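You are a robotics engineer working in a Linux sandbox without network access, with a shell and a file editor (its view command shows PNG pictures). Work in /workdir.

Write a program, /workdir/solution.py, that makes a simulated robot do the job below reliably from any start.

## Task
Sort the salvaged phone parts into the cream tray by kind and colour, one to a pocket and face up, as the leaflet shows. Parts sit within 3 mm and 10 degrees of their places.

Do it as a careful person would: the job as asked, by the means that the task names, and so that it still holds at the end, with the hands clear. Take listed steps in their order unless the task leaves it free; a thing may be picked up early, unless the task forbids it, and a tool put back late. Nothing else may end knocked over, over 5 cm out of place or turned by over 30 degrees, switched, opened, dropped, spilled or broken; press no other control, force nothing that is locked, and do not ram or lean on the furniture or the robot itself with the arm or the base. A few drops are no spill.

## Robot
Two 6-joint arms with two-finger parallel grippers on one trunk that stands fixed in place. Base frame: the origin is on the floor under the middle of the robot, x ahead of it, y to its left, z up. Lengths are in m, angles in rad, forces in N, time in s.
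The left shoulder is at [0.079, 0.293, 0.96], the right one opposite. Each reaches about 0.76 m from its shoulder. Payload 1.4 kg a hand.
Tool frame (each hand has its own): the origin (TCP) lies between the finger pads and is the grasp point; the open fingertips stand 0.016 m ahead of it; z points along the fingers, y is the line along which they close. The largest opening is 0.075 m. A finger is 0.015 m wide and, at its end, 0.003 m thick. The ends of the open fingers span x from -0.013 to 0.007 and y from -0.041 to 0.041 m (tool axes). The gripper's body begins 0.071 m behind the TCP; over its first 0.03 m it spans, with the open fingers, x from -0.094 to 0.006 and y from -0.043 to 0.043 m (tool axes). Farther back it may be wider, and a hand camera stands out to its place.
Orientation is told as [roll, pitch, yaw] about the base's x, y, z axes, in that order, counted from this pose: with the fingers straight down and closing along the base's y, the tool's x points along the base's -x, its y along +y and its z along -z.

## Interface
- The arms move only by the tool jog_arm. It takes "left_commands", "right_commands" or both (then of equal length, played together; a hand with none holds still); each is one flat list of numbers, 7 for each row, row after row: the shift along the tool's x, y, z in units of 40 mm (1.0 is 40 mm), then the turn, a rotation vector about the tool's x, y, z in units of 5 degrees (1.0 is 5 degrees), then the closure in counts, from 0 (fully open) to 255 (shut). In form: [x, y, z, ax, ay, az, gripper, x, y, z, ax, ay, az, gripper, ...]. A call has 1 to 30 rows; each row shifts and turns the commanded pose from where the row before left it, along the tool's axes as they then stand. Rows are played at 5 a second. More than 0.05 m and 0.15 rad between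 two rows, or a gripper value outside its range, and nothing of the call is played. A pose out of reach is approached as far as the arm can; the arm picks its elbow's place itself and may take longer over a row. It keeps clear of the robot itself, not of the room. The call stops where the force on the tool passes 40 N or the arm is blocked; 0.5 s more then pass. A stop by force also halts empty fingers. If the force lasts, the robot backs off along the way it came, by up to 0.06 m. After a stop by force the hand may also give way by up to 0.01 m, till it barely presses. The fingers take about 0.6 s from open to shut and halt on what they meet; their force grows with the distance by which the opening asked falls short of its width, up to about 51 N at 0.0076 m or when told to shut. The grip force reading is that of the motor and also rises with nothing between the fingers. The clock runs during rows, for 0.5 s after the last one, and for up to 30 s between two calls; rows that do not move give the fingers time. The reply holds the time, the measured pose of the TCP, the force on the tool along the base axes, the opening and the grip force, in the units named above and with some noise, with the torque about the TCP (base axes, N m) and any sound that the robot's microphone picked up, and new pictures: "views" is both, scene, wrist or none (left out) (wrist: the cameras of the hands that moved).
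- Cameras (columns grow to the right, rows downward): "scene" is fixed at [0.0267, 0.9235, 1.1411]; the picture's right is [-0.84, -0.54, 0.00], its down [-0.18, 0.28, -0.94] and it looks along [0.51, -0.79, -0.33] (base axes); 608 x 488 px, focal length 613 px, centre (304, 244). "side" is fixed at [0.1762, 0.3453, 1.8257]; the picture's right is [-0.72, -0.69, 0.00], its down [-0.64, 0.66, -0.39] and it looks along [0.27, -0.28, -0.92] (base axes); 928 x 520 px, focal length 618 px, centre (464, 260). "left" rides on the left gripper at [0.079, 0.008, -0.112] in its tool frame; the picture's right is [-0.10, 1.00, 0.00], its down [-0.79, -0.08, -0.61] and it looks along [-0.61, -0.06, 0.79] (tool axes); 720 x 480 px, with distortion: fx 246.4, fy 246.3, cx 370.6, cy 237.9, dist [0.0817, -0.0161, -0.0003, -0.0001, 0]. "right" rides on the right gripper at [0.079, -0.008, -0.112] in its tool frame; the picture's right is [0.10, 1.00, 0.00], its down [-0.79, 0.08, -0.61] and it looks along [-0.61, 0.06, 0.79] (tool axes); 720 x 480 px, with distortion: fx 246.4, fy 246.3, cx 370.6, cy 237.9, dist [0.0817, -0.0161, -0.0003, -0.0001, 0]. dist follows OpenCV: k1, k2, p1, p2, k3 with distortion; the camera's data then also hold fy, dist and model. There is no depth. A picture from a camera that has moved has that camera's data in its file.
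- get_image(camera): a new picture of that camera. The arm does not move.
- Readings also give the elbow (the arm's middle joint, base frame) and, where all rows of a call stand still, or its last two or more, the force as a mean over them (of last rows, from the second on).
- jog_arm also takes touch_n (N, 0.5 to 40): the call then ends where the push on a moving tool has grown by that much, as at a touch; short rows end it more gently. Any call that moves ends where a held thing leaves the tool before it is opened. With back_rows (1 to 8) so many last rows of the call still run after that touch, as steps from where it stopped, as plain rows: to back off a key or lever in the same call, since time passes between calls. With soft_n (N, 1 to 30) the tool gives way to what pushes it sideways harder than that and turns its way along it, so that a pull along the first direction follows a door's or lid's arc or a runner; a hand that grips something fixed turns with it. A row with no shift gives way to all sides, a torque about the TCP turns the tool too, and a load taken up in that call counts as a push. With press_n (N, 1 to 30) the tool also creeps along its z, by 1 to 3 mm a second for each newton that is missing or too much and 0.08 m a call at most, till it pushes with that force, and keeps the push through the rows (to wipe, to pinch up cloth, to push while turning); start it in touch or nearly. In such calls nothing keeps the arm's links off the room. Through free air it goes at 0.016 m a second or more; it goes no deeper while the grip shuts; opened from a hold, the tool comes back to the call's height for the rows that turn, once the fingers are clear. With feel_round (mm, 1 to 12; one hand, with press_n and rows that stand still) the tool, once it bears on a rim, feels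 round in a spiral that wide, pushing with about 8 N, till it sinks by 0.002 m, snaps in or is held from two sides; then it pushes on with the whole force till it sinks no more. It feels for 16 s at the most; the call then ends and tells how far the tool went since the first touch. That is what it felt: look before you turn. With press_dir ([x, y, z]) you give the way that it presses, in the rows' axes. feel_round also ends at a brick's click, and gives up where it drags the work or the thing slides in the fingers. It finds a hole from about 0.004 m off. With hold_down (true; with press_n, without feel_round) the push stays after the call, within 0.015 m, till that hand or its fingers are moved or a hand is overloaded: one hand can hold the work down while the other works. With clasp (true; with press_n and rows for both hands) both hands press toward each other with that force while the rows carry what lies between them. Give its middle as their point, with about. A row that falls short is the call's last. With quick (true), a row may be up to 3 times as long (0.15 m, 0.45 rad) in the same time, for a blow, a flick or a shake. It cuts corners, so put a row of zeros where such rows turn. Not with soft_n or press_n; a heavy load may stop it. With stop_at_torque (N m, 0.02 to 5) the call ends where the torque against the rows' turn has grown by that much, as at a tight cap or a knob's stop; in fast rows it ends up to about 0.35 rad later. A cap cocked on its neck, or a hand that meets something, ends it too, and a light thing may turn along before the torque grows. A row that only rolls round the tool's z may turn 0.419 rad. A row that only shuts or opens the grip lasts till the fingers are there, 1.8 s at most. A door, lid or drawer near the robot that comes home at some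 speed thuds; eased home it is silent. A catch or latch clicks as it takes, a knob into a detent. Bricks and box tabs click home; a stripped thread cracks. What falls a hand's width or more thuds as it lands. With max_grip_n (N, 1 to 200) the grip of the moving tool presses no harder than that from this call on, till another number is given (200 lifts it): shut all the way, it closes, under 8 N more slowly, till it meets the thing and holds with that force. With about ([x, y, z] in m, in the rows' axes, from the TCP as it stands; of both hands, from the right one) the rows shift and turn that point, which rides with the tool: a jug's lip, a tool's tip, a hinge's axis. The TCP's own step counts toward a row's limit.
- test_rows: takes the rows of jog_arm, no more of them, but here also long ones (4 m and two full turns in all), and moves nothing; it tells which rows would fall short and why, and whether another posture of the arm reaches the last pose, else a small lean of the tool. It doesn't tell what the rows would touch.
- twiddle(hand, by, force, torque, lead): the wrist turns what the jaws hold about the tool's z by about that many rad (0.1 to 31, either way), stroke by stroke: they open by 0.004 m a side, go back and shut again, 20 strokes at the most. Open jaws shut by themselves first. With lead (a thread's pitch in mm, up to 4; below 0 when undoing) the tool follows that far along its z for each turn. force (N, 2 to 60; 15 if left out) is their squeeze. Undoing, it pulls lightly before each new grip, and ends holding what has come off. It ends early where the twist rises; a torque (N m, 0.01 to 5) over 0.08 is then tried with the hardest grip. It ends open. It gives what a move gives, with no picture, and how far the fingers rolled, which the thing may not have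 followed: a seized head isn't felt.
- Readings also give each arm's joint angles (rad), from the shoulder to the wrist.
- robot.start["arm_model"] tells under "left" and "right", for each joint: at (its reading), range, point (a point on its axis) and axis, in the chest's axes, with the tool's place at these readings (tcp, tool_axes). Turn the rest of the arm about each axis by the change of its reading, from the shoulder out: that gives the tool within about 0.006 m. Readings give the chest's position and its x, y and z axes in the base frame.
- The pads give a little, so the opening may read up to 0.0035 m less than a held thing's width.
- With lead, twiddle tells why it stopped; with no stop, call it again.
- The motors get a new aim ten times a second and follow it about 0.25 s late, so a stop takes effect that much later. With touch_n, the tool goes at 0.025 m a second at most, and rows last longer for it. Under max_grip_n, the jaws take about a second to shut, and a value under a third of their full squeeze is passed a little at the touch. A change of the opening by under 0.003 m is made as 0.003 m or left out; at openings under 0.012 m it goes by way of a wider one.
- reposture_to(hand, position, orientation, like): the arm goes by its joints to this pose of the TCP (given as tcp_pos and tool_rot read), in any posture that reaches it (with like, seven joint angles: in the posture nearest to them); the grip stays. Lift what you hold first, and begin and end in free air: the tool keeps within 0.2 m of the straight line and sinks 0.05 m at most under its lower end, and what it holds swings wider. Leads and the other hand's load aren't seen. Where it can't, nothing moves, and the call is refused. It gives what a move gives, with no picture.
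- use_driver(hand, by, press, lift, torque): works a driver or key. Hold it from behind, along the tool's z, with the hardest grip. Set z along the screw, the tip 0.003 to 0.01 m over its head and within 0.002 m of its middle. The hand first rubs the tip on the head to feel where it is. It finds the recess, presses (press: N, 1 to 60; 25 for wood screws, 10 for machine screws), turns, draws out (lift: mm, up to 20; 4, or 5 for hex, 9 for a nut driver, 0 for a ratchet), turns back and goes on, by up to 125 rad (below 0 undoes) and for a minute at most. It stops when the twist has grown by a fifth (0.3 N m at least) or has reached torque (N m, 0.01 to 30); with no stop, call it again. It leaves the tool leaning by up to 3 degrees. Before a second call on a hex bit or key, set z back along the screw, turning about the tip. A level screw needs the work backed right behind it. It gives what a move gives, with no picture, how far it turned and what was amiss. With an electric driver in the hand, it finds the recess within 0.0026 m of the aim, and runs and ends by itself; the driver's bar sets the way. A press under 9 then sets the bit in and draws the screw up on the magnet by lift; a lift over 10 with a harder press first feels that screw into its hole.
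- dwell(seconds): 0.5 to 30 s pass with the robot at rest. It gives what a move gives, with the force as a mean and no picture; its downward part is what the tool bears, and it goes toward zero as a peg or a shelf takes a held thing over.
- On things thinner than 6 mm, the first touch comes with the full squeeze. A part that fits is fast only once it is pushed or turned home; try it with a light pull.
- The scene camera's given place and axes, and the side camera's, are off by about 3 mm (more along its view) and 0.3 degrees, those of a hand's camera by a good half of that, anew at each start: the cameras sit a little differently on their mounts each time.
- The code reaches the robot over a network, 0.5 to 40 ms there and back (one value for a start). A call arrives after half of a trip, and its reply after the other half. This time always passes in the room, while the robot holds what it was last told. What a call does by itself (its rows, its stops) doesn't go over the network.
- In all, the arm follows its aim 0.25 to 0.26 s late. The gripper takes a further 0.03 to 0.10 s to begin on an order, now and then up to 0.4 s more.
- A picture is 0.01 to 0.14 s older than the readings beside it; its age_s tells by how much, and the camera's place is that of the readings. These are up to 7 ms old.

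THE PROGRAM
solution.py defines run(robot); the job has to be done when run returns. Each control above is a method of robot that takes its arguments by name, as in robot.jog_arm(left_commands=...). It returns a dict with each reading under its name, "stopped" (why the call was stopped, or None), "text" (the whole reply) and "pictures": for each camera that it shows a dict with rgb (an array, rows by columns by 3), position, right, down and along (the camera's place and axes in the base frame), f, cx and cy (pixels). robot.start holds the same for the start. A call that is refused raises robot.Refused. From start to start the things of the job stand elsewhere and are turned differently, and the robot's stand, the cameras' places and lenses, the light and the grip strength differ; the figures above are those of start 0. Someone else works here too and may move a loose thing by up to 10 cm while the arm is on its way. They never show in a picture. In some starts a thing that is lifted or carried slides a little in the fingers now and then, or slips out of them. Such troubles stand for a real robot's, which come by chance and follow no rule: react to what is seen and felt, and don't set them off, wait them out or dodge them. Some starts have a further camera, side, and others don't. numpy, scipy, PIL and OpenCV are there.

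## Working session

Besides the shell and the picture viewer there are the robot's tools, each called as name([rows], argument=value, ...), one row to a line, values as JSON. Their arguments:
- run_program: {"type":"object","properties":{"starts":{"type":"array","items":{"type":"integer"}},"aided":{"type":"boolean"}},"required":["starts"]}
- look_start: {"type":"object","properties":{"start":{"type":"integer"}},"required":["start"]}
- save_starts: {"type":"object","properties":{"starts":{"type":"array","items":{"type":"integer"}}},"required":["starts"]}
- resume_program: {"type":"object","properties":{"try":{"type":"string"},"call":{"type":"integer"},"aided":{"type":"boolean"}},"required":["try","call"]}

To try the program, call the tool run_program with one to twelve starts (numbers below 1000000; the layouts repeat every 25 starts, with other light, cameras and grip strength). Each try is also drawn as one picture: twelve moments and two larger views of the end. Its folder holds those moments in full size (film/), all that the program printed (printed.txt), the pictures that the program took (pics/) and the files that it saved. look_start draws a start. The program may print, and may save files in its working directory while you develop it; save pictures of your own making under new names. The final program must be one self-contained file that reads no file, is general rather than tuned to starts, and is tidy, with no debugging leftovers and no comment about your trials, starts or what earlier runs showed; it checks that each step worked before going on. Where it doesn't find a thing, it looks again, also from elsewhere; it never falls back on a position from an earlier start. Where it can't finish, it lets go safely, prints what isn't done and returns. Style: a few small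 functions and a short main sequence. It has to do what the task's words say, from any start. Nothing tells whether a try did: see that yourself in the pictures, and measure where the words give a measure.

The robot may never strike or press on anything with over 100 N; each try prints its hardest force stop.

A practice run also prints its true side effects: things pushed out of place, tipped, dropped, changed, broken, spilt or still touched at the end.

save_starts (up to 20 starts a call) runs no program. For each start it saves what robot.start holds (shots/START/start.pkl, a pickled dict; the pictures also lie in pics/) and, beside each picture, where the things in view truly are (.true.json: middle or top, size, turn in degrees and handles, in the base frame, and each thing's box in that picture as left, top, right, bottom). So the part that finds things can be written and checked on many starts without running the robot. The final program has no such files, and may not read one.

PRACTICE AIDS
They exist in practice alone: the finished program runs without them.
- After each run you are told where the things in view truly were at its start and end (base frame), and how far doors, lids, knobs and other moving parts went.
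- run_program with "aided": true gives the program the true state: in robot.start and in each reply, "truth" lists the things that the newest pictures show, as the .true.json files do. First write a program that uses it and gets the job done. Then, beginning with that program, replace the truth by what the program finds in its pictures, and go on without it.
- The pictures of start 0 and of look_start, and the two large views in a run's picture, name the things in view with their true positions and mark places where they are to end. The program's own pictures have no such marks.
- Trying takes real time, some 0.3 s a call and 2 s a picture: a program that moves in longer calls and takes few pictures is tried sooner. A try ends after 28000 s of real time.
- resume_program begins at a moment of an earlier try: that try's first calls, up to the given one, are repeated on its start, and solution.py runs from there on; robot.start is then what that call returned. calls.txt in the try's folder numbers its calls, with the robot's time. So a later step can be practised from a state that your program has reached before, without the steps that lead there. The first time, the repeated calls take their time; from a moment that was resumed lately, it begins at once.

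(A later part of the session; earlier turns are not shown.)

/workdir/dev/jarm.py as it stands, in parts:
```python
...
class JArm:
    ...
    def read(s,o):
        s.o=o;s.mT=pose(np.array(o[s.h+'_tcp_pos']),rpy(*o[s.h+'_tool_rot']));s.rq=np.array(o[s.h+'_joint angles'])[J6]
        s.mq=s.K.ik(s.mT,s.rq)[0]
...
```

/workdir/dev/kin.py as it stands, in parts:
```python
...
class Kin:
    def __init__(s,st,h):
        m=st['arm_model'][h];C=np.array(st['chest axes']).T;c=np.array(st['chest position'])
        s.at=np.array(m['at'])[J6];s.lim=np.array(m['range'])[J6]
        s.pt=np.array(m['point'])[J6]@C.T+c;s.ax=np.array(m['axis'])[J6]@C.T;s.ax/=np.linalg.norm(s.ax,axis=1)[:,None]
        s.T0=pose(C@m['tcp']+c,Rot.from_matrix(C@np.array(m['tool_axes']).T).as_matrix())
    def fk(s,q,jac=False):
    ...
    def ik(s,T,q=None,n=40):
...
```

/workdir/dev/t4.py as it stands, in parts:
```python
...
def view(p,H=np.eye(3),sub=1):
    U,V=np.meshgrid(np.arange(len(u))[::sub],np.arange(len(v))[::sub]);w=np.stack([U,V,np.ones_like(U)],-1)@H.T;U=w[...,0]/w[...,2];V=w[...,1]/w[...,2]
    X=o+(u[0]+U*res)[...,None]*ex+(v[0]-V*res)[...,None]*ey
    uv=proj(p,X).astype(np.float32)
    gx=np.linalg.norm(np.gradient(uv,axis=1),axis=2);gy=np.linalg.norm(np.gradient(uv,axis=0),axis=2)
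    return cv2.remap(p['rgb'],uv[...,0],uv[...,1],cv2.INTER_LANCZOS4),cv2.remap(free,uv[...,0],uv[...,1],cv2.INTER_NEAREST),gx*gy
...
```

```bash
cd /workdir/dev; cat > core.py <<'E'
import cv2
import numpy as np
from scipy.optimize import least_squares
from scipy.spatial.transform import Rotation

MM = 1e-3
TABLE, FLOOR = 0.720, 0.727
JOINTS = [0, 1, 3, 4, 5, 6]
DOWN = np.diag([-1.0, 1.0, -1.0])
norm, inv = np.linalg.norm, np.linalg.inv


def turn(v):
    return Rotation.from_rotvec(v).as_matrix()


def pose(p, R=np.eye(3)):
    T = np.eye(4)
    T[:3, :3], T[:3, 3] = R, p
    return T


def apply(T, P):
    return P @ T[:3, :3].T + T[:3, 3]


def moved(T, d):
    return pose(T[:3, 3] + d[:3], turn(d[3:]) @ T[:3, :3])


def diff(A, B):
    return np.r_[(A - B)[:3, 3], Rotation.from_matrix(A[:3, :3] @ B[:3, :3].T).as_rotvec()]


def rect(u0, u1, l0, l1):
    return np.array([(u0, l0), (u1, l0), (u1, l1), (u0, l1)], float)


def disc(r, u=0, l=0, n=16):
    a = np.arange(n) * 2 * np.pi / n
    return np.c_[u + r * np.cos(a), l + r * np.sin(a)]


def edges(poly, z, depth=0, line=0, step=2.5):
    """Edge points of a polygon in mm: place, tangent, depth of the side below, 1 for a printed line."""
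    rows = []
    for a, b in zip(poly, np.roll(poly, -1, 0)):
        n = max(1, int(norm(b - a) / step))
        for i in range(n):
            rows.append([*(a + (b - a) * (i + 0.5) / n) * MM, z * MM, *(b - a) / norm(b - a), 0, depth * MM, line])
    return np.array(rows)


def placed(T, E):
    return np.c_[apply(T, E[:, :3]), E[:, 3:6] @ T[:3, :3].T, E[:, 6:]]


POCKETS = ([('board', c, x, y) for c, y in (('blue', 100.3), ('green', 0), ('black', -100.3)) for x in (86.9, 47.8)]
           + [('holder', c, x, y) for c, x in (('red', -7.35), ('yellow', -42.45), ('purple', -77.55)) for y in (-65.2, -124.35)]
           + [('bezel', 'silver', x, y) for x in (-17.4, -68.55) for y in (43.1, -3.05)]
           + [('module', 'silver', x, y) for x in (-17.4, -68.55) for y in (135.5, 97.3)])
MARKS = {'board': edges(rect(-5.72, 5.72, -10.95, 10.95), 0, step=3.7), 'holder': edges(rect(-3.8, 3.8, -8.95, 8.95), 0, step=3.5),
         'bezel': edges(disc(7.44), 0, line=1), 'module': edges(disc(2.8), 0, line=1)}
TRAY = np.vstack([placed(pose([x * MM, y * MM, 0]), MARKS[k]) for k, _, x, y in POCKETS])


def finger_edges(width):
    lines = np.array([[(-11, 0.05, 9.3), (-26, 0.45, -7.5)], [(6.3, 3.9, 9), (6.3, 7.6, -11)], [(6.3, 10.3, -19), (6.3, 19.6, -41)]]) * MM
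    rows = []
    for side in (1, -1):
        for a, b in (lines + [0, width / 2, 0]) * [1, side, 1]:
            rows += [[*(a + (b - a) * t), *(b - a) / norm(b - a), 0, 0] for t in np.linspace(0, 1, 12)]
    return np.array(rows)


def gripper_hulls(width):
    finger = np.array([(7, 0, 16), (7, 4, 16), (-8, 0, 15), (7, 9, -14), (-30, 0, -14)]) * MM
    root = np.array([(7, 0, -14), (7, 9, -14), (-30, 0, -14), (7, 26, -57), (7, 26, -75), (-60, 0, -45), (-60, 0, -75), (7, 0, -75)]) * MM
    body = np.array([(x, y, z) for x in (7, -94) for y in (-46, 46) for z in (-70, -100)]) * MM
    return [(h + [0, width / 2, 0]) * [1, s, 1] for h in (finger, root) for s in (1, -1)] + [body]


class View:
    def __init__(self, picture, mount, width):
        self.lens, self.rgb, self.width = picture, picture['rgb'], width
        axes = np.array([picture[k] for k in ('right', 'down', 'along')]).T
        self.T = self.read = pose(picture['position'], Rotation.from_matrix(axes).as_matrix())
        self.img = cv2.GaussianBlur(self.rgb.astype(np.float32), (0, 0), 0.6)
        self.free = np.ones(self.rgb.shape[:2], np.uint8)
        if mount is not None:
            self.mask(mount)

    def mask(self, mount):
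        for hull in gripper_hulls(self.width):
            cv2.fillConvexPoly(self.free, cv2.convexHull(self.pixels(hull, mount).round().astype(np.int32)), 0)
        self.free = cv2.erode(self.free, np.ones((5, 5)))

    def pixels(self, P, T=None):
        T = self.T if T is None else T
        q = (P - T[:3, 3]) @ T[:3, :3]
        x, y = np.moveaxis(q[..., :2] / np.maximum(q[..., 2:], 1e-3), -1, 0)
        k1, k2, p1, p2, _ = self.lens['dist']
        r2 = np.minimum(x * x + y * y, 3.6)
        d = 1 + k1 * r2 + k2 * r2 * r2
        x, y = x * d + 2 * p1 * x * y + p2 * (r2 + 2 * x * x), y * d + p1 * (r2 + 2 * y * y) + 2 * p2 * x * y
        return np.stack([self.lens['f'] * x + self.lens['cx'], self.lens['fy'] * y + self.lens['cy']], -1)

    def edge_offsets(self, E, T, reach):
        """Finds each model edge along its normal. Gives the points, their pixels, normals and weights."""
        P, t = E[:, :3].copy(), E[:, 3:6]
        facing = ((apply(inv(T), self.T[:3, 3]) - P) * np.cross(t, [0, 0, 1])).sum(1) > 0
        P[:, 2] -= facing * E[:, 6]
        uv = self.pixels(apply(T, P))
        n = (self.pixels(apply(T, P + 1e-4 * t)) - uv)[:, ::-1] * [1, -1]
        n /= norm(n, axis=1, keepdims=True) + 1e-12
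        s = np.arange(-reach - 2, reach + 2.1, 0.5)
        spots = uv[:, None] + s[:, None] * n[:, None]
        profile = sample(self.img, spots)
        step = norm(profile[:, 5:-3] - profile[:, 3:-5], axis=2)
        line = (profile[:, 8:] + profile[:, :-8] - 2 * profile[:, 4:-4]).mean(2)
        S, s = np.where(E[:, 7:] > 0, line, step), s[4:-4]
        peaks = np.where((S[:, 1:-1] >= S[:, 2:]) & (S[:, 1:-1] > S[:, :-2]), S[:, 1:-1], 0)
        i, k = np.arange(len(S)), (peaks * np.exp(-(s[1:-1] / reach) ** 2)).argmax(1)
        a, b, c = S[i, k], S[i, k + 1], S[i, k + 2]
        shift = s[k + 1] + 0.25 * np.clip((a - c) / np.minimum(a - 2 * b + c, -1e-6), -1, 1)
        seen = sample(self.free, uv[None])[0] > 0
        return P, uv + shift[:, None] * n, n, np.clip((peaks[i, k] - 6) / 14, 0, 1) * seen, seen


def sample(img, uv):
    uv = uv.astype(np.float32)
    return cv2.remap(img, uv[..., 0], uv[..., 1], cv2.INTER_CUBIC if img.dtype == np.float32 else cv2.INTER_NEAREST)


def fit(E, T, views, sigma, reaches=(3, 2, 1.5), prior=None):
    """Moves an edge model onto the pictures. Gives its pose, the share of edges that agree, and the information matrix."""
    prior, stiffness = T if prior is None else prior, np.diag(1 / np.square(sigma))
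    for reach in reaches:
        found = [view.edge_offsets(E, T, reach) for view in views]
        weight, seen = (np.concatenate([f[k] for f in found]) for k in (3, 4))

        def misses(T):
            return np.concatenate([((uv - v.pixels(apply(T, P))) * n).sum(1) for v, (P, uv, n, _, _) in zip(views, found)])
        e = misses(T)
        J = np.array([(e - misses(moved(T, d))) * 1e5 for d in np.eye(6) * 1e-5]).T
        d, off = np.zeros(6), diff(T, prior)
        for scale in (0.6, 0.4, 0.3, 0.25):
            w = weight / (1 + ((e - J @ d) / (scale * reach)) ** 2) ** 2 / 0.5 ** 2
            H = J.T @ (w[:, None] * J)
            d = np.linalg.solve(H + stiffness, J.T @ (w * e) - stiffness @ off)
        T = moved(T, d)
    e = e - J @ d
    fit.last = e, weight, seen
    return T, (weight * np.exp(-(e / 0.7) ** 2)).sum() / max(seen.sum(), 20), H
E
cat > a7.py <<'E'
import pickle
from core import *
from kin import Kin,rpy
np.set_printoptions(precision=2,suppress=True,linewidth=200)
st,LOG=pickle.load(open('/workdir/runs/007_start2/log.pkl','rb'))
K=Kin(st,'left');OFF=np.array([-12,28,-18,11,14,-50])*1e-3;O=pose([0.4807,0.0606,0.723])
Xs=[inv(K.fk(l['mq']))@View(l['o']['pictures']['left'],None,0).T for l in LOG if l['tag']=='j']
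X=moved(Xs[0],np.mean([diff(x,Xs[0]) for x in Xs],0))
V=[]
for l in LOG:
    if l['tag'] not in('j','touch','up'): continue
    v=View(l['o']['pictures']['left'],None,l['o']['left_grip_width']);v.l=l;v.q=K.ik(v.T@inv(X),l['mq'])[0];V.append(v)
    v.T=X;v.F,s,H=fit(finger_edges(v.width),np.eye(4),[v],[.002]*3+[.003]*3,(6,4,2,1.5))
    v.s=s
D=np.array([diff(v.F,np.eye(4)) for v in V])*1e3;print(np.median(D[:60],0),D[:60].std(0),np.median(D[64:],0),D[64:].std(0),np.mean([v.s for v in V]))
F=moved(np.eye(4),np.median(D[:60],0)*1e-3);Xt=inv(F)@X
for v in V:
    v.mask(Xt);v.T=K.fk(v.q+OFF)@X
    T,s,H=fit(TRAY,O,[v],[.01]*3+[.03]*3,(7,5,3,2,1.5));v.T=O@inv(T)@v.T
    tool=v.T@inv(Xt);q=K.ik(v.T@inv(X),v.q)[0];l=v.l
    tip=apply(tool,np.array([.003,0,.016]));rd=apply(K.fk(v.q+OFF),np.array([.003,0,.016]))
    print(l['tag'],'%.2f'%s,(v.q-V[0].q)*1e3 if l['tag']=='j' else '',(q-v.q)*1e3,'tip',(tip-O[:3,3])*1e3,(tip-rd)*1e3,'lean %.2f'%np.arcsin(tool[0,2]),'roll %.3f'%tool[2,1],l['o']['left_wrist_force'][2])
E
python a7.py | awk 'NR<2 || NR>64 || NR%2==0'
```

```text
[ 0.11 -1.02 -0.84  0.02 -2.86  0.04] [0.01 0.01 0.03 0.12 0.19 0.07] [-1.15 -1.07  1.37  0.76 -0.69  0.54] [0.35 0.03 0.58 0.33 0.43 0.32] 0.9006009576915491
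j 0.96 [0. 0. 0. 0. 0. 0.] [ -8.74  27.59 -26.77  19.07   9.83 -47.31] tip [28.13 66.03 53.47] [-0.07 -3.82  2.84] lean 0.40 roll 0.028 1.3
j 0.95 [ 3.04 -0.17 16.36 -5.67  4.82  8.15] [-10.38  27.85 -25.9   17.51   8.27 -49.96] tip [23.87 67.47 49.14] [ 0.17 -3.25  2.52] lean 0.39 roll 0.032 1.9
j 0.95 [ 5.44 -0.76 23.45 -6.44  5.24  9.64] [ -9.73  28.37 -26.14  18.23   9.56 -47.88] tip [21.11 67.23 47.35] [-0.02 -3.34  2.32] lean 0.38 roll 0.035 0.5
j 0.93 [11.06  0.3  28.44  0.42 10.56 18.93] [ -9.37  27.58 -24.98  17.8    9.47 -48.03] tip [16.74 66.63 45.37] [-0.24 -3.44  2.37] lean 0.37 roll 0.040 -0.3
j 0.93 [13.61 -0.27 35.82  2.43 15.67 24.78] [-10.09  27.96 -23.83  16.86   9.3  -48.22] tip [13.57 67.78 43.24] [-0.35 -3.05  1.92] lean 0.37 roll 0.046 -0.9
j 0.91 [18.87 -1.7  37.68  9.69 17.98 25.77] [ -9.31  28.96 -24.44  16.72   9.76 -47.75] tip [10.68 66.44 42.87] [-0.4  -3.35  1.64] lean 0.36 roll 0.051 -2.5
j 0.90 [22.39 -1.88 37.61 24.49 22.25 33.13] [-10.11  27.93 -23.31  15.69   9.67 -48.24] tip [ 7.11 67.15 42.68] [-0.22 -3.02  1.84] lean 0.35 roll 0.058 -2.0
j 0.90 [24.66 -5.86 40.88 24.49 22.87 35.26] [ -9.99  29.37 -25.02  16.8   10.13 -47.89] tip [ 6.42 66.35 43.38] [-0.14 -3.04  1.61] lean 0.35 roll 0.058 -1.2
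j 0.91 [ 26.45 -12.43  47.03  25.    27.71  40.99] [-10.64  29.38 -24.4   15.99   9.59 -49.  ] tip [ 5.4  66.88 44.61] [-0.08 -2.79  1.47] lean 0.35 roll 0.060 -1.5
j 0.91 [ 26.08 -13.47  48.01  26.28  27.38  39.87] [ -9.94  28.01 -22.23  14.75  10.17 -47.68] tip [ 4.68 67.07 44.87] [-0.39 -2.95  1.57] lean 0.35 roll 0.060 -1.3
j 0.90 [ 30.46 -18.48  55.9   27.22  32.89  47.63] [ -9.93  28.15 -22.89  15.06  10.47 -48.01] tip [ 2.37 66.71 45.19] [-0.23 -2.96  1.66] lean 0.35 roll 0.064 -1.1
j 0.90 [ 30.9  -21.43  57.54  26.84  32.87  47.82] [-10.32  27.81 -23.11  15.56  10.13 -48.44] tip [ 2.39 66.62 46.26] [-0.18 -2.83  1.84] lean 0.35 roll 0.063 -0.7
j 0.92 [ 34.59 -23.1   61.84  36.74  36.97  55.39] [-10.02  28.29 -23.97  16.14  10.57 -48.24] tip [-1.42 66.9  45.63] [-0.1  -2.94  1.83] lean 0.34 roll 0.070 -1.1
j 0.92 [ 36.44 -23.7   61.21  37.46  37.84  57.31] [ -9.71  27.71 -23.06  15.82  10.47 -47.52] tip [-1.72 65.99 46.06] [-0.31 -3.05  1.86] lean 0.34 roll 0.070 -2.2
j 0.92 [ 36.71 -29.08  65.32  38.23  37.57  57.76] [ -9.73  28.69 -23.06  15.04  10.85 -47.93] tip [-2.42 66.21 46.94] [-0.27 -2.97  1.47] lean 0.34 roll 0.069 -2.4
j 0.94 [ 40.22 -35.23  74.65  43.21  43.61  65.18] [ -9.51  28.54 -22.63  14.46  10.53 -47.99] tip [-5.97 66.8  47.16] [-0.3  -3.11  1.43] lean 0.34 roll 0.075 -1.1
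j 0.93 [ 41.3  -38.19  76.68  42.75  44.09  66.09] [-10.32  27.57 -22.43  15.2   10.06 -48.26] tip [-6.19 66.74 48.28] [-0.28 -2.81  1.76] lean 0.34 roll 0.074 -1.2
j 0.94 [ 43.73 -40.95  79.4   43.31  44.41  68.26] [-10.29  27.79 -22.4   14.62  10.24 -48.31] tip [-7.09 65.94 48.68] [-0.19 -2.83  1.68] lean 0.34 roll 0.074 -1.5
j 0.94 [ 40.56 -40.13  80.14  42.61  43.83  67.29] [ -7.06  26.89 -23.18  16.05  10.77 -47.45] tip [-7.24 65.98 48.71] [-0.61 -4.16  2.23] lean 0.34 roll 0.075 -1.1
j 0.94 [ 39.3  -39.95  77.92  38.38  43.45  66.39] [ -5.76  26.55 -21.09  14.41  11.24 -46.53] tip [-5.8  65.31 48.99] [-1.09 -4.53  1.91] lean 0.35 roll 0.072 0.2
j 0.40 [ 37.8  -38.96  66.81  38.15  42.99  61.4 ] [-13.13  24.56 -31.16  36.82   2.26 -54.87] tip [-2.67 66.99 53.94] [-1.92 -1.91  4.48] lean 0.34 roll 0.068 0.4
j 0.34 [ 37.09 -39.28  57.9   34.59  42.76  54.56] [-15.74  19.12  -6.84   3.33   4.68 -60.14] tip [ 2.38 67.36 53.83] [-0.94 -0.31  1.82] lean 0.37 roll 0.063 0.9
j 0.25 [ 33.29 -35.18  53.53  32.24  38.84  53.85] [ -6.38  12.48   7.09  -6.95  29.59 -41.78] tip [ 2.98 67.65 53.3 ] [-2.09 -0.38  1.94] lean 0.38 roll 0.073 1.0
j 0.92 [ 30.58 -30.14  46.    28.65  36.1   46.74] [ -3.06  27.67 -23.87  17.49  13.73 -47.43] tip [ 6.53 62.59 53.29] [-1.4 -5.3  2.1] lean 0.37 roll 0.062 0.7
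j 0.24 [ 27.11 -27.33  45.33  25.72  35.71  44.86] [  1.37  11.19  12.35 -12.02  49.02 -26.99] tip [ 6.45 68.24 51.98] [-2.48 -0.97  1.74] lean 0.39 roll 0.081 1.5
j 0.24 [ 26.65 -22.16  40.99  26.26  35.46  44.39] [  1.99  10.95  12.37 -11.51  49.94 -26.8 ] tip [ 6.88 68.1  50.91] [-2.6  -1.07  1.86] lean 0.39 roll 0.083 0.7
j 0.25 [ 23.12 -22.78  41.41  13.08  30.    36.61] [  1.24  11.07  12.68 -11.78  49.75 -27.64] tip [10.16 68.04 51.42] [-2.6  -0.74  1.75] lean 0.40 roll 0.076 0.3
j 0.26 [ 20.13 -19.28  38.71  13.24  29.12  34.27] [  1.79  10.45  13.44 -12.65  49.77 -27.89] tip [10.87 68.91 50.67] [-2.64 -1.    1.87] lean 0.40 roll 0.076 0.8
j 0.26 [ 17.99 -17.43  36.09  12.28  27.3   31.63] [  3.81  11.44  11.47 -10.76  52.23 -25.19] tip [11.82 68.67 50.6 ] [-2.75 -1.63  1.91] lean 0.40 roll 0.076 0.7
j 0.28 [ 16.31 -11.76  28.77  13.32  21.63  27.36] [ -4.31  11.58   7.24  -4.86  33.31 -39.53] tip [13.2  69.03 50.31] [-2.59 -0.68  2.36] lean 0.39 roll 0.063 0.1
j 0.26 [ 12.9  -11.01  29.16  11.56  21.17  24.18] [  0.76  10.77  11.85 -10.84  47.92 -28.71] tip [13.96 70.29 49.61] [-2.52 -0.91  2.04] lean 0.40 roll 0.071 2.4
j 0.26 [11.41 -1.8  16.02 10.19 20.6  22.41] [ -7.09  19.53  -2.68  -1.94  33.34 -39.94] tip [19.24 70.36 48.28] [-0.73 -0.08  1.33] lean 0.40 roll 0.062 0.5
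j 0.24 [10.41 -1.08 15.13  8.82 18.16 17.79] [ -1.83  14.21   5.18  -5.5   44.02 -34.2 ] tip [18.6  70.03 48.88] [-1.88 -0.44  1.99] lean 0.40 roll 0.067 2.4
j 0.25 [ 9.31 -1.09 14.87  7.8  17.6  17.18] [ -0.57  12.28   8.84  -8.59  45.45 -31.26] tip [18.76 69.94 49.05] [-2.21 -0.8   2.05] lean 0.40 roll 0.066 0.7
j 0.25 [ 8.42  2.07 12.11  8.58 18.03 16.85] [ -1.66  11.58  10.24  -9.25  43.92 -31.89] tip [19.03 70.66 48.28] [-2.33 -0.47  2.  ] lean 0.40 roll 0.066 -0.6
j 0.25 [ 8.32  2.94 10.81  8.45 18.03 16.92] [ -1.96  12.99   7.79  -8.37  43.23 -33.22] tip [19.78 70.47 48.2 ] [-1.93 -0.57  1.97] lean 0.40 roll 0.066 0.8
up 0.24  [-32.8   58.62 -34.99  -2.9  -24.42 -85.08] tip [-40.81 119.8   31.78] [ 4.2   0.79 -7.7 ] lean -0.01 roll -0.039 1.2
touch 0.22  [-21.73  44.4  -26.11   0.28  -6.97 -75.9 ] tip [-37.98 117.68  10.4 ] [ 2.2  -0.34 -4.18] lean 0.00 roll -0.024 2.1
touch 0.23  [-21.95  39.9  -17.33  -6.62  -8.31 -71.6 ] tip [-38.26 117.45   4.56] [ 1.5  -0.5  -4.24] lean 0.01 roll -0.026 1.1
touch 0.22  [-20.95  44.   -27.01  -0.74  -6.16 -74.56] tip [-37.41 117.45  -0.05] [ 2.7  -0.71 -3.96] lean 0.00 roll -0.024 0.8
touch 0.27  [-21.85  31.48  -2.68 -15.37  -8.3  -65.04] tip [-40.6  118.01  -4.34] [-0.1  -0.42 -3.85] lean 0.00 roll -0.026 1.8
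touch 0.26  [-21.1   26.58   4.87 -21.85  -5.65 -57.77] tip [-40.74 118.27  -6.77] [-0.26 -0.54 -3.53] lean 0.01 roll -0.025 1.5
touch 0.26  [-20.9   30.33  -1.58 -16.27  -7.68 -62.66] tip [-39.97 117.93  -7.95] [-0.16 -0.79 -3.61] lean 0.01 roll -0.027 4.2
up 0.97  [ -9.37  26.54 -22.93  15.75   8.89 -44.65] tip [-43.88 117.67  34.83] [ 0.2  -3.46  2.41] lean 0.17 roll -0.005 -1.2
touch 0.23  [-22.02  35.   -20.7   10.68  -3.51 -64.44] tip [-40.16 120.39  14.05] [-0.29  0.53 -1.2 ] lean 0.18 roll -0.018 1.4
touch 0.22  [-24.86  35.75 -18.97   3.67  -8.25 -72.4 ] tip [-38.48 119.81   7.29] [ 0.65  0.92 -1.79] lean 0.19 roll -0.023 1.4
touch 0.22  [-27.94  41.43 -16.92 -14.05 -16.49 -83.87] tip [-36.78 120.22   0.11] [ 2.87  0.55 -4.23] lean 0.20 roll -0.031 2.0
touch 0.25  [-24.46  39.81 -15.68 -13.46  -9.82 -76.07] tip [-37.95 119.98  -3.85] [ 2.45  0.09 -3.91] lean 0.19 roll -0.025 2.1
touch 0.22  [-28.44  42.35 -19.67 -10.33 -17.17 -84.39] tip [-37.14 120.12  -6.44] [ 2.79  0.67 -4.07] lean 0.19 roll -0.030 3.6
touch 0.26  [-21.1   34.16  -2.17 -25.36  -5.12 -60.77] tip [-39.04 118.63  -6.88] [ 0.99 -0.71 -4.31] lean 0.20 roll -0.024 4.7
up 0.96  [-10.    27.44 -18.75  10.29   7.85 -47.6 ] tip [-44.89 118.21  32.91] [-0.37 -3.16  1.11] lean 0.37 roll 0.007 -1.7
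touch 0.94  [ -9.85  25.72 -20.09  12.4    7.44 -47.32] tip [-38.63 115.92  16.04] [-0.01 -3.45  1.96] lean 0.40 roll -0.002 1.2
touch 0.29  [-13.89  15.76   3.    -5.67  24.39 -34.94] tip [-40.55 121.16   9.86] [-1.69  1.5   1.67] lean 0.41 roll 0.006 1.9
touch 0.32  [-14.86  19.44  -6.31   1.66  22.18 -42.19] tip [-39.39 121.42   6.03] [-0.37  1.38  1.97] lean 0.41 roll 0.008 1.4
touch 0.26  [-10.11  10.85   5.31  -5.    29.67 -47.95] tip [-40.53 121.05   3.62] [-1.9   1.61  3.13] lean 0.41 roll 0.015 2.4
touch 0.38  [ -3.63  29.16 -19.67   4.    34.3  -28.28] tip [-36.76 116.52   0.6 ] [ 1.87 -2.47  1.22] lean 0.41 roll 0.012 4.0
touch 0.28  [-29.09  41.53 -18.   -15.26 -12.96 -72.16] tip [-35.09 120.22  -4.28] [ 3.44  0.82 -3.17] lean 0.40 roll -0.014 7.2
up 0.94  [-10.91  30.28 -16.     4.16   6.09 -50.33] tip [-43.66 119.02  32.28] [-0.76 -2.91 -0.25] lean 0.57 roll 0.020 -1.3
touch 0.86  [-11.24  28.3  -18.07   7.4    5.99 -50.28] tip [-39.5  117.08  14.66] [-0.26 -2.99  0.73] lean 0.59 roll 0.012 1.7
touch 0.87  [-11.08  28.72 -20.31   9.49   6.26 -49.65] tip [-39.4  117.02   9.04] [ 0.11 -3.18  0.9 ] lean 0.59 roll 0.011 1.6
touch 0.84  [-11.83  27.59 -20.16  11.69   6.43 -49.84] tip [-40.74 117.45   4.12] [-0.09 -2.74  1.08] lean 0.59 roll 0.014 1.8
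touch 0.79  [-11.03  27.59 -21.26  12.2    6.84 -49.8 ] tip [-39.66 116.99   2.29] [ 0.19 -3.11  1.29] lean 0.59 roll 0.012 4.6
touch 0.66  [ -8.34  24.53 -20.45  18.65  12.9  -43.09] tip [-39.69 116.89   2.47] [-0.93 -2.98  1.75] lean 0.59 roll 0.014 7.0
touch 0.69  [ -7.07  17.11  -3.52   7.4   16.99 -35.4 ] tip [-38.32 116.02   2.43] [-3.9  -1.95  1.85] lean 0.62 roll 0.007 8.0
up 0.94  [ -9.29  17.2  -10.89  16.99  13.75 -37.76] tip [66.59 54.71 44.35] [-2.44 -2.35  4.09] lean 0.30 roll 0.010 0.0
touch 0.93  [ -8.89  18.92 -14.88  18.94  12.88 -38.82] tip [69.02 53.78 20.02] [-1.99 -2.87  4.28] lean 0.30 roll 0.009 0.5
touch 0.92  [ -8.92  19.8  -16.14  19.32  12.42 -39.41] tip [70.04 53.41 14.19] [-1.86 -2.97  4.16] lean 0.30 roll 0.007 1.5
touch 0.42  [ -1.11   7.36  22.45 -26.62  49.15 -22.27] tip [72.31 54.42  7.78] [ 0.46 -1.9   1.74] lean 0.33 roll 0.028 1.5
touch 0.41  [ -0.52  12.9   10.41 -15.28  49.27 -19.  ] tip [72.35 54.41  3.27] [ 0.34 -2.31  1.83] lean 0.33 roll 0.028 1.4
touch 0.41  [ -2.01  17.6   -0.49  -5.47  47.32 -20.01] tip [71.9  54.65 -0.91] [ 0.62 -1.91  2.05] lean 0.32 roll 0.029 2.1
touch 0.40  [ -2.35  18.6   -3.55  -2.61  46.33 -20.45] tip [71.96 54.65 -1.01] [ 0.71 -1.92  2.26] lean 0.32 roll 0.028 4.3
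up 0.91  [-11.07  19.34  -7.6   13.19   9.93 -40.94] tip [63.22 56.32 30.65] [-3.24 -1.61  1.78] lean 0.47 roll 0.015 -1.5
touch 0.91  [-12.59  18.58  -9.99  14.47   7.87 -42.81] tip [69.21 53.71 18.4 ] [-2.39 -1.43  2.76] lean 0.49 roll 0.002 1.6
touch 0.84  [-12.65  20.05 -12.55  15.99   7.62 -43.28] tip [68.39 53.91 10.65] [-2.11 -1.54  2.66] lean 0.49 roll 0.005 1.7
touch 0.81  [-11.78  20.67 -13.4   16.61   8.41 -42.17] tip [69.12 53.53  6.8 ] [-2.18 -1.9   2.57] lean 0.49 roll 0.004 1.3
touch 0.80  [-11.89  21.14 -13.39  14.98   8.77 -41.79] tip [69.67 53.13  3.76] [-1.86 -1.92  2.46] lean 0.50 roll 0.003 1.8
touch 0.79  [-11.17  19.9  -13.48  16.38  11.63 -40.18] tip [68.8 53.5  1.6] [-1.82 -1.85  3.05] lean 0.49 roll 0.006 3.6
touch 0.79  [-10.93  19.85 -13.84  17.11  11.58 -40.05] tip [68.75 53.52  1.62] [-1.89 -1.98  3.13] lean 0.49 roll 0.006 5.0
up 0.82  [-11.52  22.46  -9.69  12.6    8.32 -44.06] tip [63.54 56.42 25.67] [-3.2  -1.51  0.47] lean 0.67 roll 0.024 -2.6
touch 0.78  [-10.77  21.71 -10.86  11.5   11.16 -43.18] tip [69.46 53.53 15.82] [-2.36 -1.8   1.43] lean 0.70 roll 0.011 2.4
touch 0.78  [-11.24  21.14 -10.62  11.94  11.54 -42.8 ] tip [69.15 53.75  9.3 ] [-2.3  -1.5   1.62] lean 0.70 roll 0.012 1.2
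touch 0.76  [-11.26  22.23 -12.41  12.46  11.43 -43.06] tip [68.97 53.73  5.6 ] [-1.98 -1.65  1.56] lean 0.70 roll 0.012 2.2
touch 0.75  [-11.63  21.43 -10.85  11.42  11.65 -43.16] tip [69.44 53.47  2.37] [-2.08 -1.34  1.63] lean 0.70 roll 0.011 1.5
touch 0.76  [-11.08  20.85 -11.25  11.99  12.78 -42.55] tip [69.99 53.18  2.34] [-1.96 -1.52  2.01] lean 0.70 roll 0.011 4.8
touch 0.75  [-10.09  15.89  -3.64   9.44  15.11 -39.83] tip [70.87 52.56  2.34] [-3.21 -1.19  2.6 ] lean 0.71 roll 0.008 5.2
```

```bash
cd /workdir/dev; python - <<'E'
s=open('core.py').read()
a=s.index('    def edge_offsets');b=s.index('def sample')
s=s[:a]+'''    def profiles(self, E, T, shifts):
        """Edge strength across each visible model edge, and how far a change of T shifts that edge."""
        P, t = E[:, :3].copy(), E[:, 3:6]
        facing = ((apply(inv(T), self.T[:3, 3]) - P) * np.cross(t, [0, 0, 1])).sum(1) > 0
        P[:, 2] -= facing * E[:, 6]
        P = apply(T, P)
        uv = self.pixels(P)
        D = np.stack([self.pixels(P + step) - uv for step in np.eye(3) * 1e-5], 2) * 1e5
        n = np.einsum('ijk,ik->ij', D, t @ T[:3, :3].T)[:, ::-1] * [1, -1]
        n /= norm(n, axis=1, keepdims=True) + 1e-12
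        g = np.einsum('ij,ijk->ik', n, D)
        across = np.arange(shifts[0] - 2, shifts[-1] + 2.1, 0.5)
        colours = sample(self.img, uv[:, None] + across[:, None] * n[:, None])
        step = norm(colours[:, 5:-3] - colours[:, 3:-5], axis=2)
        line = (colours[:, 8:] + colours[:, :-8] - 2 * colours[:, 4:-4]).mean(2)
        seen = sample(self.free, uv[None])[0] > 0
        return np.where(E[:, 7:] > 0, np.maximum(line, 0), step)[seen], np.c_[g, np.cross(P - T[:3, 3], g)][seen]


'''+s[b:s.index('def fit')]+'''def search(S, J, shifts, sigma):
    """The change of pose, sampled within about sigma, that puts the most edges on strong ones."""
    S, best, dice = S / (S + 30), np.zeros(6), np.random.default_rng(0)
    for spread in (1.3, 0.5, 0.25, 0.12):
        D = best + dice.normal(size=(800, 6)) * sigma * spread
        D[0] = best
        k = np.clip((D @ J.T - shifts[0]) * 2 + 0.5, 0, len(shifts) - 1).astype(int)
        best = D[(S[np.arange(len(S)), k].mean(1) - 0.002 * ((D / sigma) ** 2).sum(1)).argmax()]
    return best


def nearest_peaks(S, shifts):
    peaks = np.where((S[:, 1:-1] >= S[:, 2:]) & (S[:, 1:-1] > S[:, :-2]), S[:, 1:-1], 0)
    i, k = np.arange(len(S)), (peaks * np.exp(-(shifts[1:-1] / shifts[-1]) ** 2)).argmax(1)
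    a, b, c = S[i, k], S[i, k + 1], S[i, k + 2]
    return shifts[k + 1] + 0.25 * np.clip((a - c) / np.minimum(a - 2 * b + c, -1e-6), -1, 1), np.clip((peaks[i, k] - 6) / 14, 0, 1)


def fit(E, prior, views, sigma, reaches=(12, 3, 2, 1.5)):
    """Moves an edge model onto the pictures. Gives its pose, the share of edges that agree, and the information matrix."""
    T, sigma = prior, np.array(sigma)
    stiffness = np.diag(sigma ** -2)
    for reach in reaches:
        shifts = np.arange(-reach, reach + 0.1, 0.5)
        S, J = (np.vstack(a) for a in zip(*[view.profiles(E, T, shifts) for view in views]))
        if len(S) < 8:
            return prior, 0, np.zeros((6, 6))
        if reach > 4:
            T = moved(T, search(S, J, shifts, sigma))
            continue
        e, weight = nearest_peaks(S, shifts)
        d = np.zeros(6)
        for scale in (0.6, 0.4, 0.3, 0.25):
            w = weight / (1 + ((e - J @ d) / (scale * reach)) ** 2) ** 2 / 0.5 ** 2
            H = J.T @ (w[:, None] * J)
            d = np.linalg.solve(H + stiffness, J.T @ (w * e) - stiffness @ diff(T, prior))
        T = moved(T, d)
    return T, (weight * np.exp(-((e - J @ d) / 0.7) ** 2)).sum() / max(len(S), 20), H
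'''
open('core.py','w').write(s)
s=open('a7.py').read()
s=s.replace("(6,4,2,1.5)","(8,3,2,1.5)").replace("T,s,H=fit(TRAY,O,[v],[.01]*3+[.03]*3,(7,5,3,2,1.5));v.T=O@inv(T)@v.T","T,s,H=fit(TRAY,O,[v],[.004]*3+[.005]*3,(12,6,3,2,1.5));v.T=O@inv(T)@v.T").replace('[.003,0,.016]','[.007,0,.016]')
open('a7.py','w').write(s)
E
time python a7.py | awk 'NR<2 || NR>64 || NR%3==0 || (NR>32 && NR<46)' | cut -c1-170
```

```text
[ 0.11 -1.02 -0.84  0.02 -2.86  0.04] [0.01 0.01 0.03 0.12 0.18 0.07] [-1.14 -1.07  1.35  0.8  -0.7   0.56] [0.35 0.03 0.58 0.33 0.44 0.32] 0.9006063370120965
j 0.97 [ 0.7   0.44  8.45 -4.16  0.56  0.69] [ -9.34  27.1  -25.02  17.7    9.37 -47.82] tip [22.25 67.09 49.46] [-0.17 -3.53  2.63] lean 0.39 roll 0.029 0.5
j 0.95 [ 5.44 -0.76 23.45 -6.44  5.24  9.64] [ -9.6   28.35 -26.17  18.34   9.86 -47.7 ] tip [17.39 67.39 45.87] [-0.03 -3.35  2.33] lean 0.38 roll 0.035 0.5
j 0.92 [13.97 -0.27 31.    1.82 15.92 25.53] [-10.43  27.98 -25.35  17.21   9.35 -49.07] tip [12.12 66.99 43.45] [ 0.14 -3.04  2.3 ] lean 0.37 roll 0.044 -0.6
j 0.91 [18.87 -1.7  37.68  9.69 17.98 25.77] [ -9.18  28.87 -24.28  16.59  10.06 -47.56] tip [ 6.93 66.61 41.47] [-0.41 -3.36  1.65] lean 0.36 roll 0.051 -2.5
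j 0.90 [23.42 -2.18 38.18 24.47 22.46 34.33] [ -8.71  27.76 -23.64  16.09  10.86 -46.9 ] tip [ 2.94 66.44 41.46] [-0.33 -3.5   1.99] lean 0.35 roll 0.058 0.9
j 0.91 [ 26.45 -12.43  47.03  25.    27.71  40.99] [-10.43  29.19 -24.22  16.05  10.02 -48.69] tip [ 1.59 67.01 43.28] [-0.13 -2.81  1.5 ] lean 0.35 roll 0.060 -1.5
j 0.90 [ 26.12 -16.94  53.64  25.13  27.74  40.41] [ -9.73  28.64 -23.57  15.65  10.12 -48.1 ] tip [-0.04 67.58 43.67] [-0.28 -3.1   1.59] lean 0.35 roll 0.061 -1.6
j 0.90 [ 30.9  -21.43  57.54  26.84  32.87  47.82] [-10.17  27.78 -23.1   15.64  10.45 -48.21] tip [-1.38 66.75 44.9 ] [-0.19 -2.85  1.85] lean 0.35 roll 0.064 -0.7
j 0.92 [ 34.62 -23.44  61.93  36.75  36.96  55.31] [ -9.89  28.48 -23.99  16.17  10.69 -48.07] tip [-5.21 66.99 44.34] [-0.15 -2.96  1.75] lean 0.34 roll 0.070 -0.5
j 0.92 [ 36.71 -29.08  65.32  38.23  37.57  57.76] [ -9.63  28.55 -22.83  14.86  11.05 -47.84] tip [-6.2  66.33 45.61] [-0.28 -2.97  1.47] lean 0.34 roll 0.070 -2.4
j 0.94 [ 41.02 -36.07  74.2   42.9   44.02  65.81] [-10.    27.53 -22.52  15.45  10.41 -47.87] tip [-9.5  66.68 46.69] [-0.33 -2.89  1.79] lean 0.34 roll 0.075 -2.4
j 0.93 [ 41.3  -38.19  76.68  42.75  44.09  66.09] [-10.24  27.58 -22.46  15.25  10.2  -48.19] tip [-9.96 66.85 46.95] [-0.28 -2.82  1.76] lean 0.34 roll 0.075 -1.2
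j 0.95 [ 41.27 -40.85  78.37  43.92  43.84  65.96] [-10.24  27.85 -21.54  13.98  10.16 -48.33] tip [-10.44  67.04  47.32] [-0.35 -2.79  1.46] lean 0.34 roll 0.074 -0.8
j 0.95 [ 43.73 -40.95  79.4   43.31  44.41  68.26] [-10.25  27.81 -22.45  14.7   10.32 -48.25] tip [-10.86  66.06  47.36] [-0.19 -2.83  1.68] lean 0.34 roll 0.074 -1.5
j 0.95 [ 43.12 -41.01  79.71  43.52  44.19  67.63] [ -9.58  27.86 -22.89  14.98  10.52 -47.64] tip [-10.94  66.07  47.38] [-0.21 -3.14  1.76] lean 0.34 roll 0.074 -1.2
j 0.94 [ 40.56 -40.13  80.14  42.61  43.83  67.29] [ -7.01  26.9  -23.24  16.14  10.88 -47.36] tip [-11.02  66.1   47.38] [-0.61 -4.15  2.22] lean 0.34 roll 0.075 -1.1
j 0.94 [ 41.01 -40.11  78.29  38.43  43.42  66.67] [ -7.47  26.73 -21.35  14.44  11.23 -46.83] tip [-9.63 65.44 47.59] [-0.74 -3.83  1.88] lean 0.35 roll 0.072 -0.2
j 0.94 [ 39.3  -39.95  77.92  38.38  43.45  66.39] [ -5.71  26.56 -21.13  14.47  11.35 -46.47] tip [-9.57 65.42 47.64] [-1.09 -4.53  1.91] lean 0.35 roll 0.072 0.2
j 0.94 [ 38.02 -40.01  75.05  36.7   42.34  62.78] [ -4.54  26.64 -23.01  16.23  12.31 -45.53] tip [-7.93 64.82 48.82] [-1.   -5.01  2.31] lean 0.35 roll 0.071 0.5
j 0.93 [ 37.8  -38.96  66.81  38.15  42.99  61.4 ] [ -4.29  25.68 -21.21  14.88  11.79 -46.81] tip [-5.75 63.94 50.39] [-1.25 -5.08  2.31] lean 0.36 roll 0.069 0.4
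j 0.92 [ 38.27 -38.91  59.53  38.14  43.28  61.28] [ -4.63  25.55 -21.2   15.36  11.74 -46.43] tip [-3.35 62.78 52.25] [-1.31 -4.94  2.35] lean 0.36 roll 0.067 0.3
j 0.93 [ 37.09 -39.28  57.9   34.59  42.76  54.56] [ -3.85  26.3  -21.52  14.85  12.08 -46.45] tip [-1.74 62.54 52.73] [-1.33 -5.26  2.13] lean 0.37 roll 0.067 0.9
j 0.93 [ 33.98 -37.58  57.25  33.6   38.86  54.23] [ -4.09  24.76 -20.72  15.17  12.43 -46.87] tip [-1.33 63.35 52.59] [-1.34 -5.04  2.6 ] lean 0.37 roll 0.064 1.0
j 0.92 [ 30.58 -30.14  46.    28.65  36.1   46.74] [ -3.02  27.6  -23.74  17.39  13.83 -47.37] tip [ 2.79 62.75 51.85] [-1.4  -5.28  2.09] lean 0.37 roll 0.063 0.7
j 0.92 [ 27.01 -27.14  44.94  25.76  35.75  44.85] [ -3.75  25.81 -23.14  16.87  12.14 -46.55] tip [ 4.15 63.94 51.53] [-1.16 -5.41  2.71] lean 0.37 roll 0.060 0.7
j 0.93 [ 23.12 -22.78  41.41  13.08  30.    36.61] [ -4.24  26.62 -23.3   16.41  11.78 -46.97] tip [ 7.96 63.65 50.62] [-1.08 -5.27  2.42] lean 0.38 roll 0.053 0.3
j 0.93 [ 20.12 -19.45  38.94  12.96  29.2   34.36] [ -3.69  26.98 -24.33  17.54  12.01 -46.4 ] tip [ 8.69 64.54 49.85] [-1.12 -5.51  2.49] lean 0.38 roll 0.054 1.4
j 0.93 [ 16.31 -11.76  28.77  13.32  21.63  27.36] [ -3.64  26.5  -22.44  15.78  12.35 -46.41] tip [10.79 64.43 48.77] [-1.27 -5.42  2.29] lean 0.38 roll 0.049 0.1
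j 0.93 [13.41 -7.7  22.73 11.61 21.28 24.39] [ -4.08  27.65 -24.61  16.43  12.22 -46.35] tip [13.52 64.99 48.63] [-0.8  -5.44  2.32] lean 0.38 roll 0.048 0.4
j 0.94 [10.41 -1.08 15.13  8.82 18.16 17.79] [ -2.88  26.46 -24.11  17.75  14.31 -46.51] tip [15.63 65.13 48.12] [-1.15 -5.5   2.71] lean 0.39 roll 0.049 2.4
j 0.94 [ 9.31 -1.09 14.87  7.8  17.6  17.18] [ -3.29  27.13 -25.03  18.05  12.34 -45.97] tip [16.18 65.16 48.13] [-1.08 -5.74  2.61] lean 0.39 roll 0.046 0.7
j 0.95 [ 8.42  2.07 12.11  8.58 18.03 16.85] [ -3.8   26.62 -23.57  16.71  12.01 -46.26] tip [16.55 65.77 47.3 ] [-1.11 -5.52  2.5 ] lean 0.38 roll 0.047 -0.6
j 0.95 [ 8.32  2.94 10.81  8.45 18.03 16.92] [ -3.83  26.89 -24.43  17.44  11.96 -46.26] tip [16.97 65.64 47.33] [-1.03 -5.55  2.58] lean 0.39 roll 0.046 0.8
up 0.98  [ -3.18  25.85 -29.67  18.97  12.79 -41.16] tip [-47.61 113.29  43.57] [ 1.4  -5.72  4.08] lean 0.00 roll -0.004 1.2
touch 0.97  [ -3.62  27.04 -32.96  23.08  12.69 -41.81] tip [-42.6  112.43  18.89] [ 1.57 -5.62  4.32] lean 0.01 roll -0.006 2.1
touch 0.97  [ -3.73  27.49 -33.87  23.23  12.3  -41.83] tip [-41.94 112.26  13.08] [ 1.82 -5.72  4.3 ] lean 0.01 roll -0.006 1.1
touch 0.97  [ -3.94  26.33 -32.06  22.6   12.6  -42.  ] tip [-42.47 112.67   8.28] [ 1.64 -5.51  4.37] lean 0.01 roll -0.005 0.8
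touch 0.97  [ -3.62  26.1  -32.62  23.09  12.82 -41.6 ] tip [-42.7  112.8    4.06] [ 1.8  -5.66  4.54] lean 0.01 roll -0.005 1.8
touch 0.97  [ -3.49  27.57 -34.65  24.2   12.25 -41.65] tip [-42.54 112.97   1.12] [ 1.94 -5.87  4.37] lean 0.01 roll -0.005 1.5
touch 0.96  [ -3.14  26.22 -33.11  23.86  12.72 -41.29] tip [-42.07 112.87   0.25] [ 1.74 -5.89  4.6 ] lean 0.01 roll -0.006 4.2
up 0.97  [ -9.26  26.47 -22.97  15.95   9.13 -44.45] tip [-47.84 117.71  34.19] [ 0.19 -3.47  2.43] lean 0.17 roll -0.004 -1.2
touch 0.96  [ -9.09  25.25 -24.65  17.33   8.75 -44.51] tip [-43.02 116.1   17.69] [ 0.78 -3.81  3.2 ] lean 0.19 roll -0.012 1.4
touch 0.96  [-10.64  25.22 -25.61  18.26   8.25 -46.19] tip [-41.92 115.64  11.71] [ 1.13 -3.29  3.39] lean 0.20 roll -0.013 1.4
touch 0.95  [ -9.06  25.24 -25.07  17.91   8.66 -44.27] tip [-42.71 115.84   6.84] [ 0.86 -3.88  3.25] lean 0.19 roll -0.012 2.0
touch 0.96  [ -8.81  25.38 -25.71  18.27   8.97 -44.75] tip [-43.32 115.99   2.62] [ 1.02 -3.94  3.3 ] lean 0.19 roll -0.011 2.1
touch 0.96  [ -9.59  24.8  -24.53  17.52   8.6  -45.04] tip [-42.92 115.84   0.18] [ 0.94 -3.65  3.29] lean 0.19 roll -0.011 3.6
touch 0.96  [ -9.81  24.41 -24.79  18.07   8.72 -45.21] tip [-42.93 115.83   0.17] [ 1.03 -3.56  3.49] lean 0.19 roll -0.011 4.7
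up 0.96  [ -9.81  27.26 -18.68  10.46   8.25 -47.33] tip [-48.65 118.26  31.49] [-0.4  -3.16  1.15] lean 0.37 roll 0.007 -1.7
touch 0.95  [ -9.64  25.49 -19.98  12.62   7.93 -46.95] tip [-42.37 115.97  14.54] [-0.06 -3.45  2.  ] lean 0.40 roll -0.002 1.2
touch 0.94  [ -8.95  25.7  -20.83  13.1    8.25 -47.08] tip [-42.46 115.98   8.73] [ 0.09 -3.72  2.08] lean 0.40 roll -0.002 1.9
touch 0.93  [ -8.12  27.13 -22.57  13.52   8.38 -46.6 ] tip [-42.39 115.94   4.42] [ 0.32 -4.15  1.89] lean 0.40 roll -0.002 1.4
touch 0.93  [ -9.08  25.95 -21.83  14.01   8.57 -47.03] tip [-42.02 115.81   1.09] [ 0.29 -3.68  2.15] lean 0.40 roll -0.002 2.4
touch 0.93  [-10.25  25.32 -21.34  14.22   8.11 -47.54] tip [-42.02 115.79   0.1 ] [ 0.3  -3.25  2.26] lean 0.40 roll -0.002 4.0
touch 0.93  [ -9.13  23.82 -21.1   15.1    8.39 -47.15] tip [-42.02 115.8    0.09] [ 0.21 -3.65  2.74] lean 0.40 roll -0.002 7.2
up 0.93  [-10.41  29.98 -15.85   4.49   7.18 -49.58] tip [-47.11 119.09  30.19] [-0.84 -2.92 -0.2 ] lean 0.57 roll 0.020 -1.3
touch 0.86  [-10.79  27.98 -17.88   7.74   7.04 -49.54] tip [-42.92 117.15  12.49] [-0.35 -2.98  0.78] lean 0.59 roll 0.012 1.7
touch 0.87  [-10.63  28.37 -20.09   9.88   7.35 -48.83] tip [-42.82 117.09   6.86] [ 0.02 -3.17  0.95] lean 0.59 roll 0.012 1.6
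touch 0.84  [-11.4   27.25 -19.77  11.66   7.44 -49.18] tip [-44.15 117.52   1.96] [-0.17 -2.73  1.13] lean 0.59 roll 0.014 1.8
touch 0.79  [-10.4   27.1  -20.8   12.42   8.41 -48.65] tip [-43.11 117.08   0.14] [ 0.06 -3.08  1.36] lean 0.59 roll 0.013 4.6
touch 0.79  [ -9.46  24.59 -16.96  10.49   9.55 -46.97] tip [-42.71 116.84   0.12] [-0.64 -3.08  1.64] lean 0.60 roll 0.011 7.0
touch 0.74  [ -7.85  17.56  -2.73   4.41  14.87 -37.34] tip [-41.37 115.97   0.02] [-3.68 -2.06  1.74] lean 0.62 roll 0.006 8.0
up 0.94  [ -9.31  17.08 -10.57  16.57  13.63 -37.97] tip [62.78 54.72 43.16] [-2.42 -2.39  4.07] lean 0.30 roll 0.010 0.0
touch 0.92  [ -8.86  18.85 -14.72  18.76  12.91 -38.92] tip [65.2  53.79 18.84] [-1.98 -2.91  4.28] lean 0.30 roll 0.009 0.5
touch 0.91  [ -8.9   19.64 -15.75  18.93  12.44 -39.44] tip [66.23 53.42 12.99] [-1.85 -3.01  4.15] lean 0.30 roll 0.007 1.5
touch 0.86  [ -8.12  18.37 -13.67  17.79  14.55 -37.72] tip [66.09 53.27  9.12] [-1.95 -3.08  4.27] lean 0.30 roll 0.009 1.5
touch 0.86  [ -6.43  17.29 -11.53  16.46  16.95 -35.55] tip [65.99 53.19  4.55] [-2.2  -3.57  4.29] lean 0.30 roll 0.010 1.4
touch 0.82  [ -6.81  15.15  -8.61  15.85  18.62 -33.96] tip [65.14 53.54  0.5 ] [-2.32 -3.06  4.63] lean 0.30 roll 0.011 2.1
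touch 0.83  [ -6.8   13.97  -7.52  15.52  18.59 -33.9 ] tip [65.1  53.55  0.49] [-2.34 -3.07  4.94] lean 0.30 roll 0.011 4.3
up 0.89  [ -9.23  16.79  -2.53   9.11  14.47 -37.72] tip [59.3  56.19 28.99] [-3.59 -1.8   1.92] lean 0.47 roll 0.017 -1.5
touch 0.92  [-12.38  18.04  -8.66  12.93   8.41 -42.76] tip [65.69 53.7  16.5 ] [-2.39 -1.47  2.77] lean 0.50 roll 0.002 1.6
touch 0.83  [-12.55  20.63 -13.65  16.82   7.98 -42.92] tip [64.94 53.89  8.74] [-2.04 -1.6   2.64] lean 0.49 roll 0.005 1.7
touch 0.81  [-11.74  20.34 -12.76  16.02   8.45 -42.41] tip [65.57 53.54  4.94] [-2.21 -1.92  2.6 ] lean 0.49 roll 0.004 1.3
touch 0.81  [-12.04  20.29 -12.28  14.75   8.63 -42.37] tip [66.01 53.28  1.99] [-2.   -1.81  2.59] lean 0.49 roll 0.003 1.8
touch 0.84  [ -9.48  14.04  -4.19  12.27  14.91 -38.43] tip [64.09 53.6   0.35] [-3.01 -1.79  3.69] lean 0.49 roll 0.007 3.6
touch 0.78  [-11.26  19.83 -13.86  17.08  10.42 -41.21] tip [65.23 53.54 -0.27] [-1.89 -2.    3.13] lean 0.49 roll 0.005 5.0
up 0.84  [ -8.07  18.08  -3.25  10.97  16.54 -38.84] tip [59.13 56.47 23.82] [-4.48 -1.54  1.09] lean 0.67 roll 0.027 -2.6
touch 0.83  [ -8.7   16.77  -3.5    9.32  15.13 -41.04] tip [65.02 53.66 13.84] [-3.74 -1.71  2.02] lean 0.70 roll 0.013 2.4
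touch 0.78  [-11.15  21.16 -10.71  12.07  11.78 -42.74] tip [66.08 53.76  6.74] [-2.31 -1.54  1.63] lean 0.70 roll 0.012 1.2
touch 0.76  [-11.11  22.26 -12.46  12.49  11.86 -42.92] tip [65.91 53.74  3.05] [-1.98 -1.68  1.57] lean 0.70 roll 0.013 2.2
touch 0.76  [-11.92  21.06 -10.02  10.51  10.63 -44.08] tip [66.33 53.52 -0.19] [-2.11 -1.34  1.64] lean 0.70 roll 0.011 1.5
touch 0.76  [-11.09  20.81 -11.1   11.78  12.72 -42.66] tip [66.93 53.19 -0.24] [-1.96 -1.55  2.  ] lean 0.70 roll 0.011 4.8
touch 0.79  [ -8.57  11.96   1.85   9.13  17.   -38.27] tip [66.55 52.57  0.15] [-4.49 -1.21  3.01] lean 0.71 roll 0.009 5.2
real	0m3.996s
user	0m5.526s
sys	0m0.597s
```

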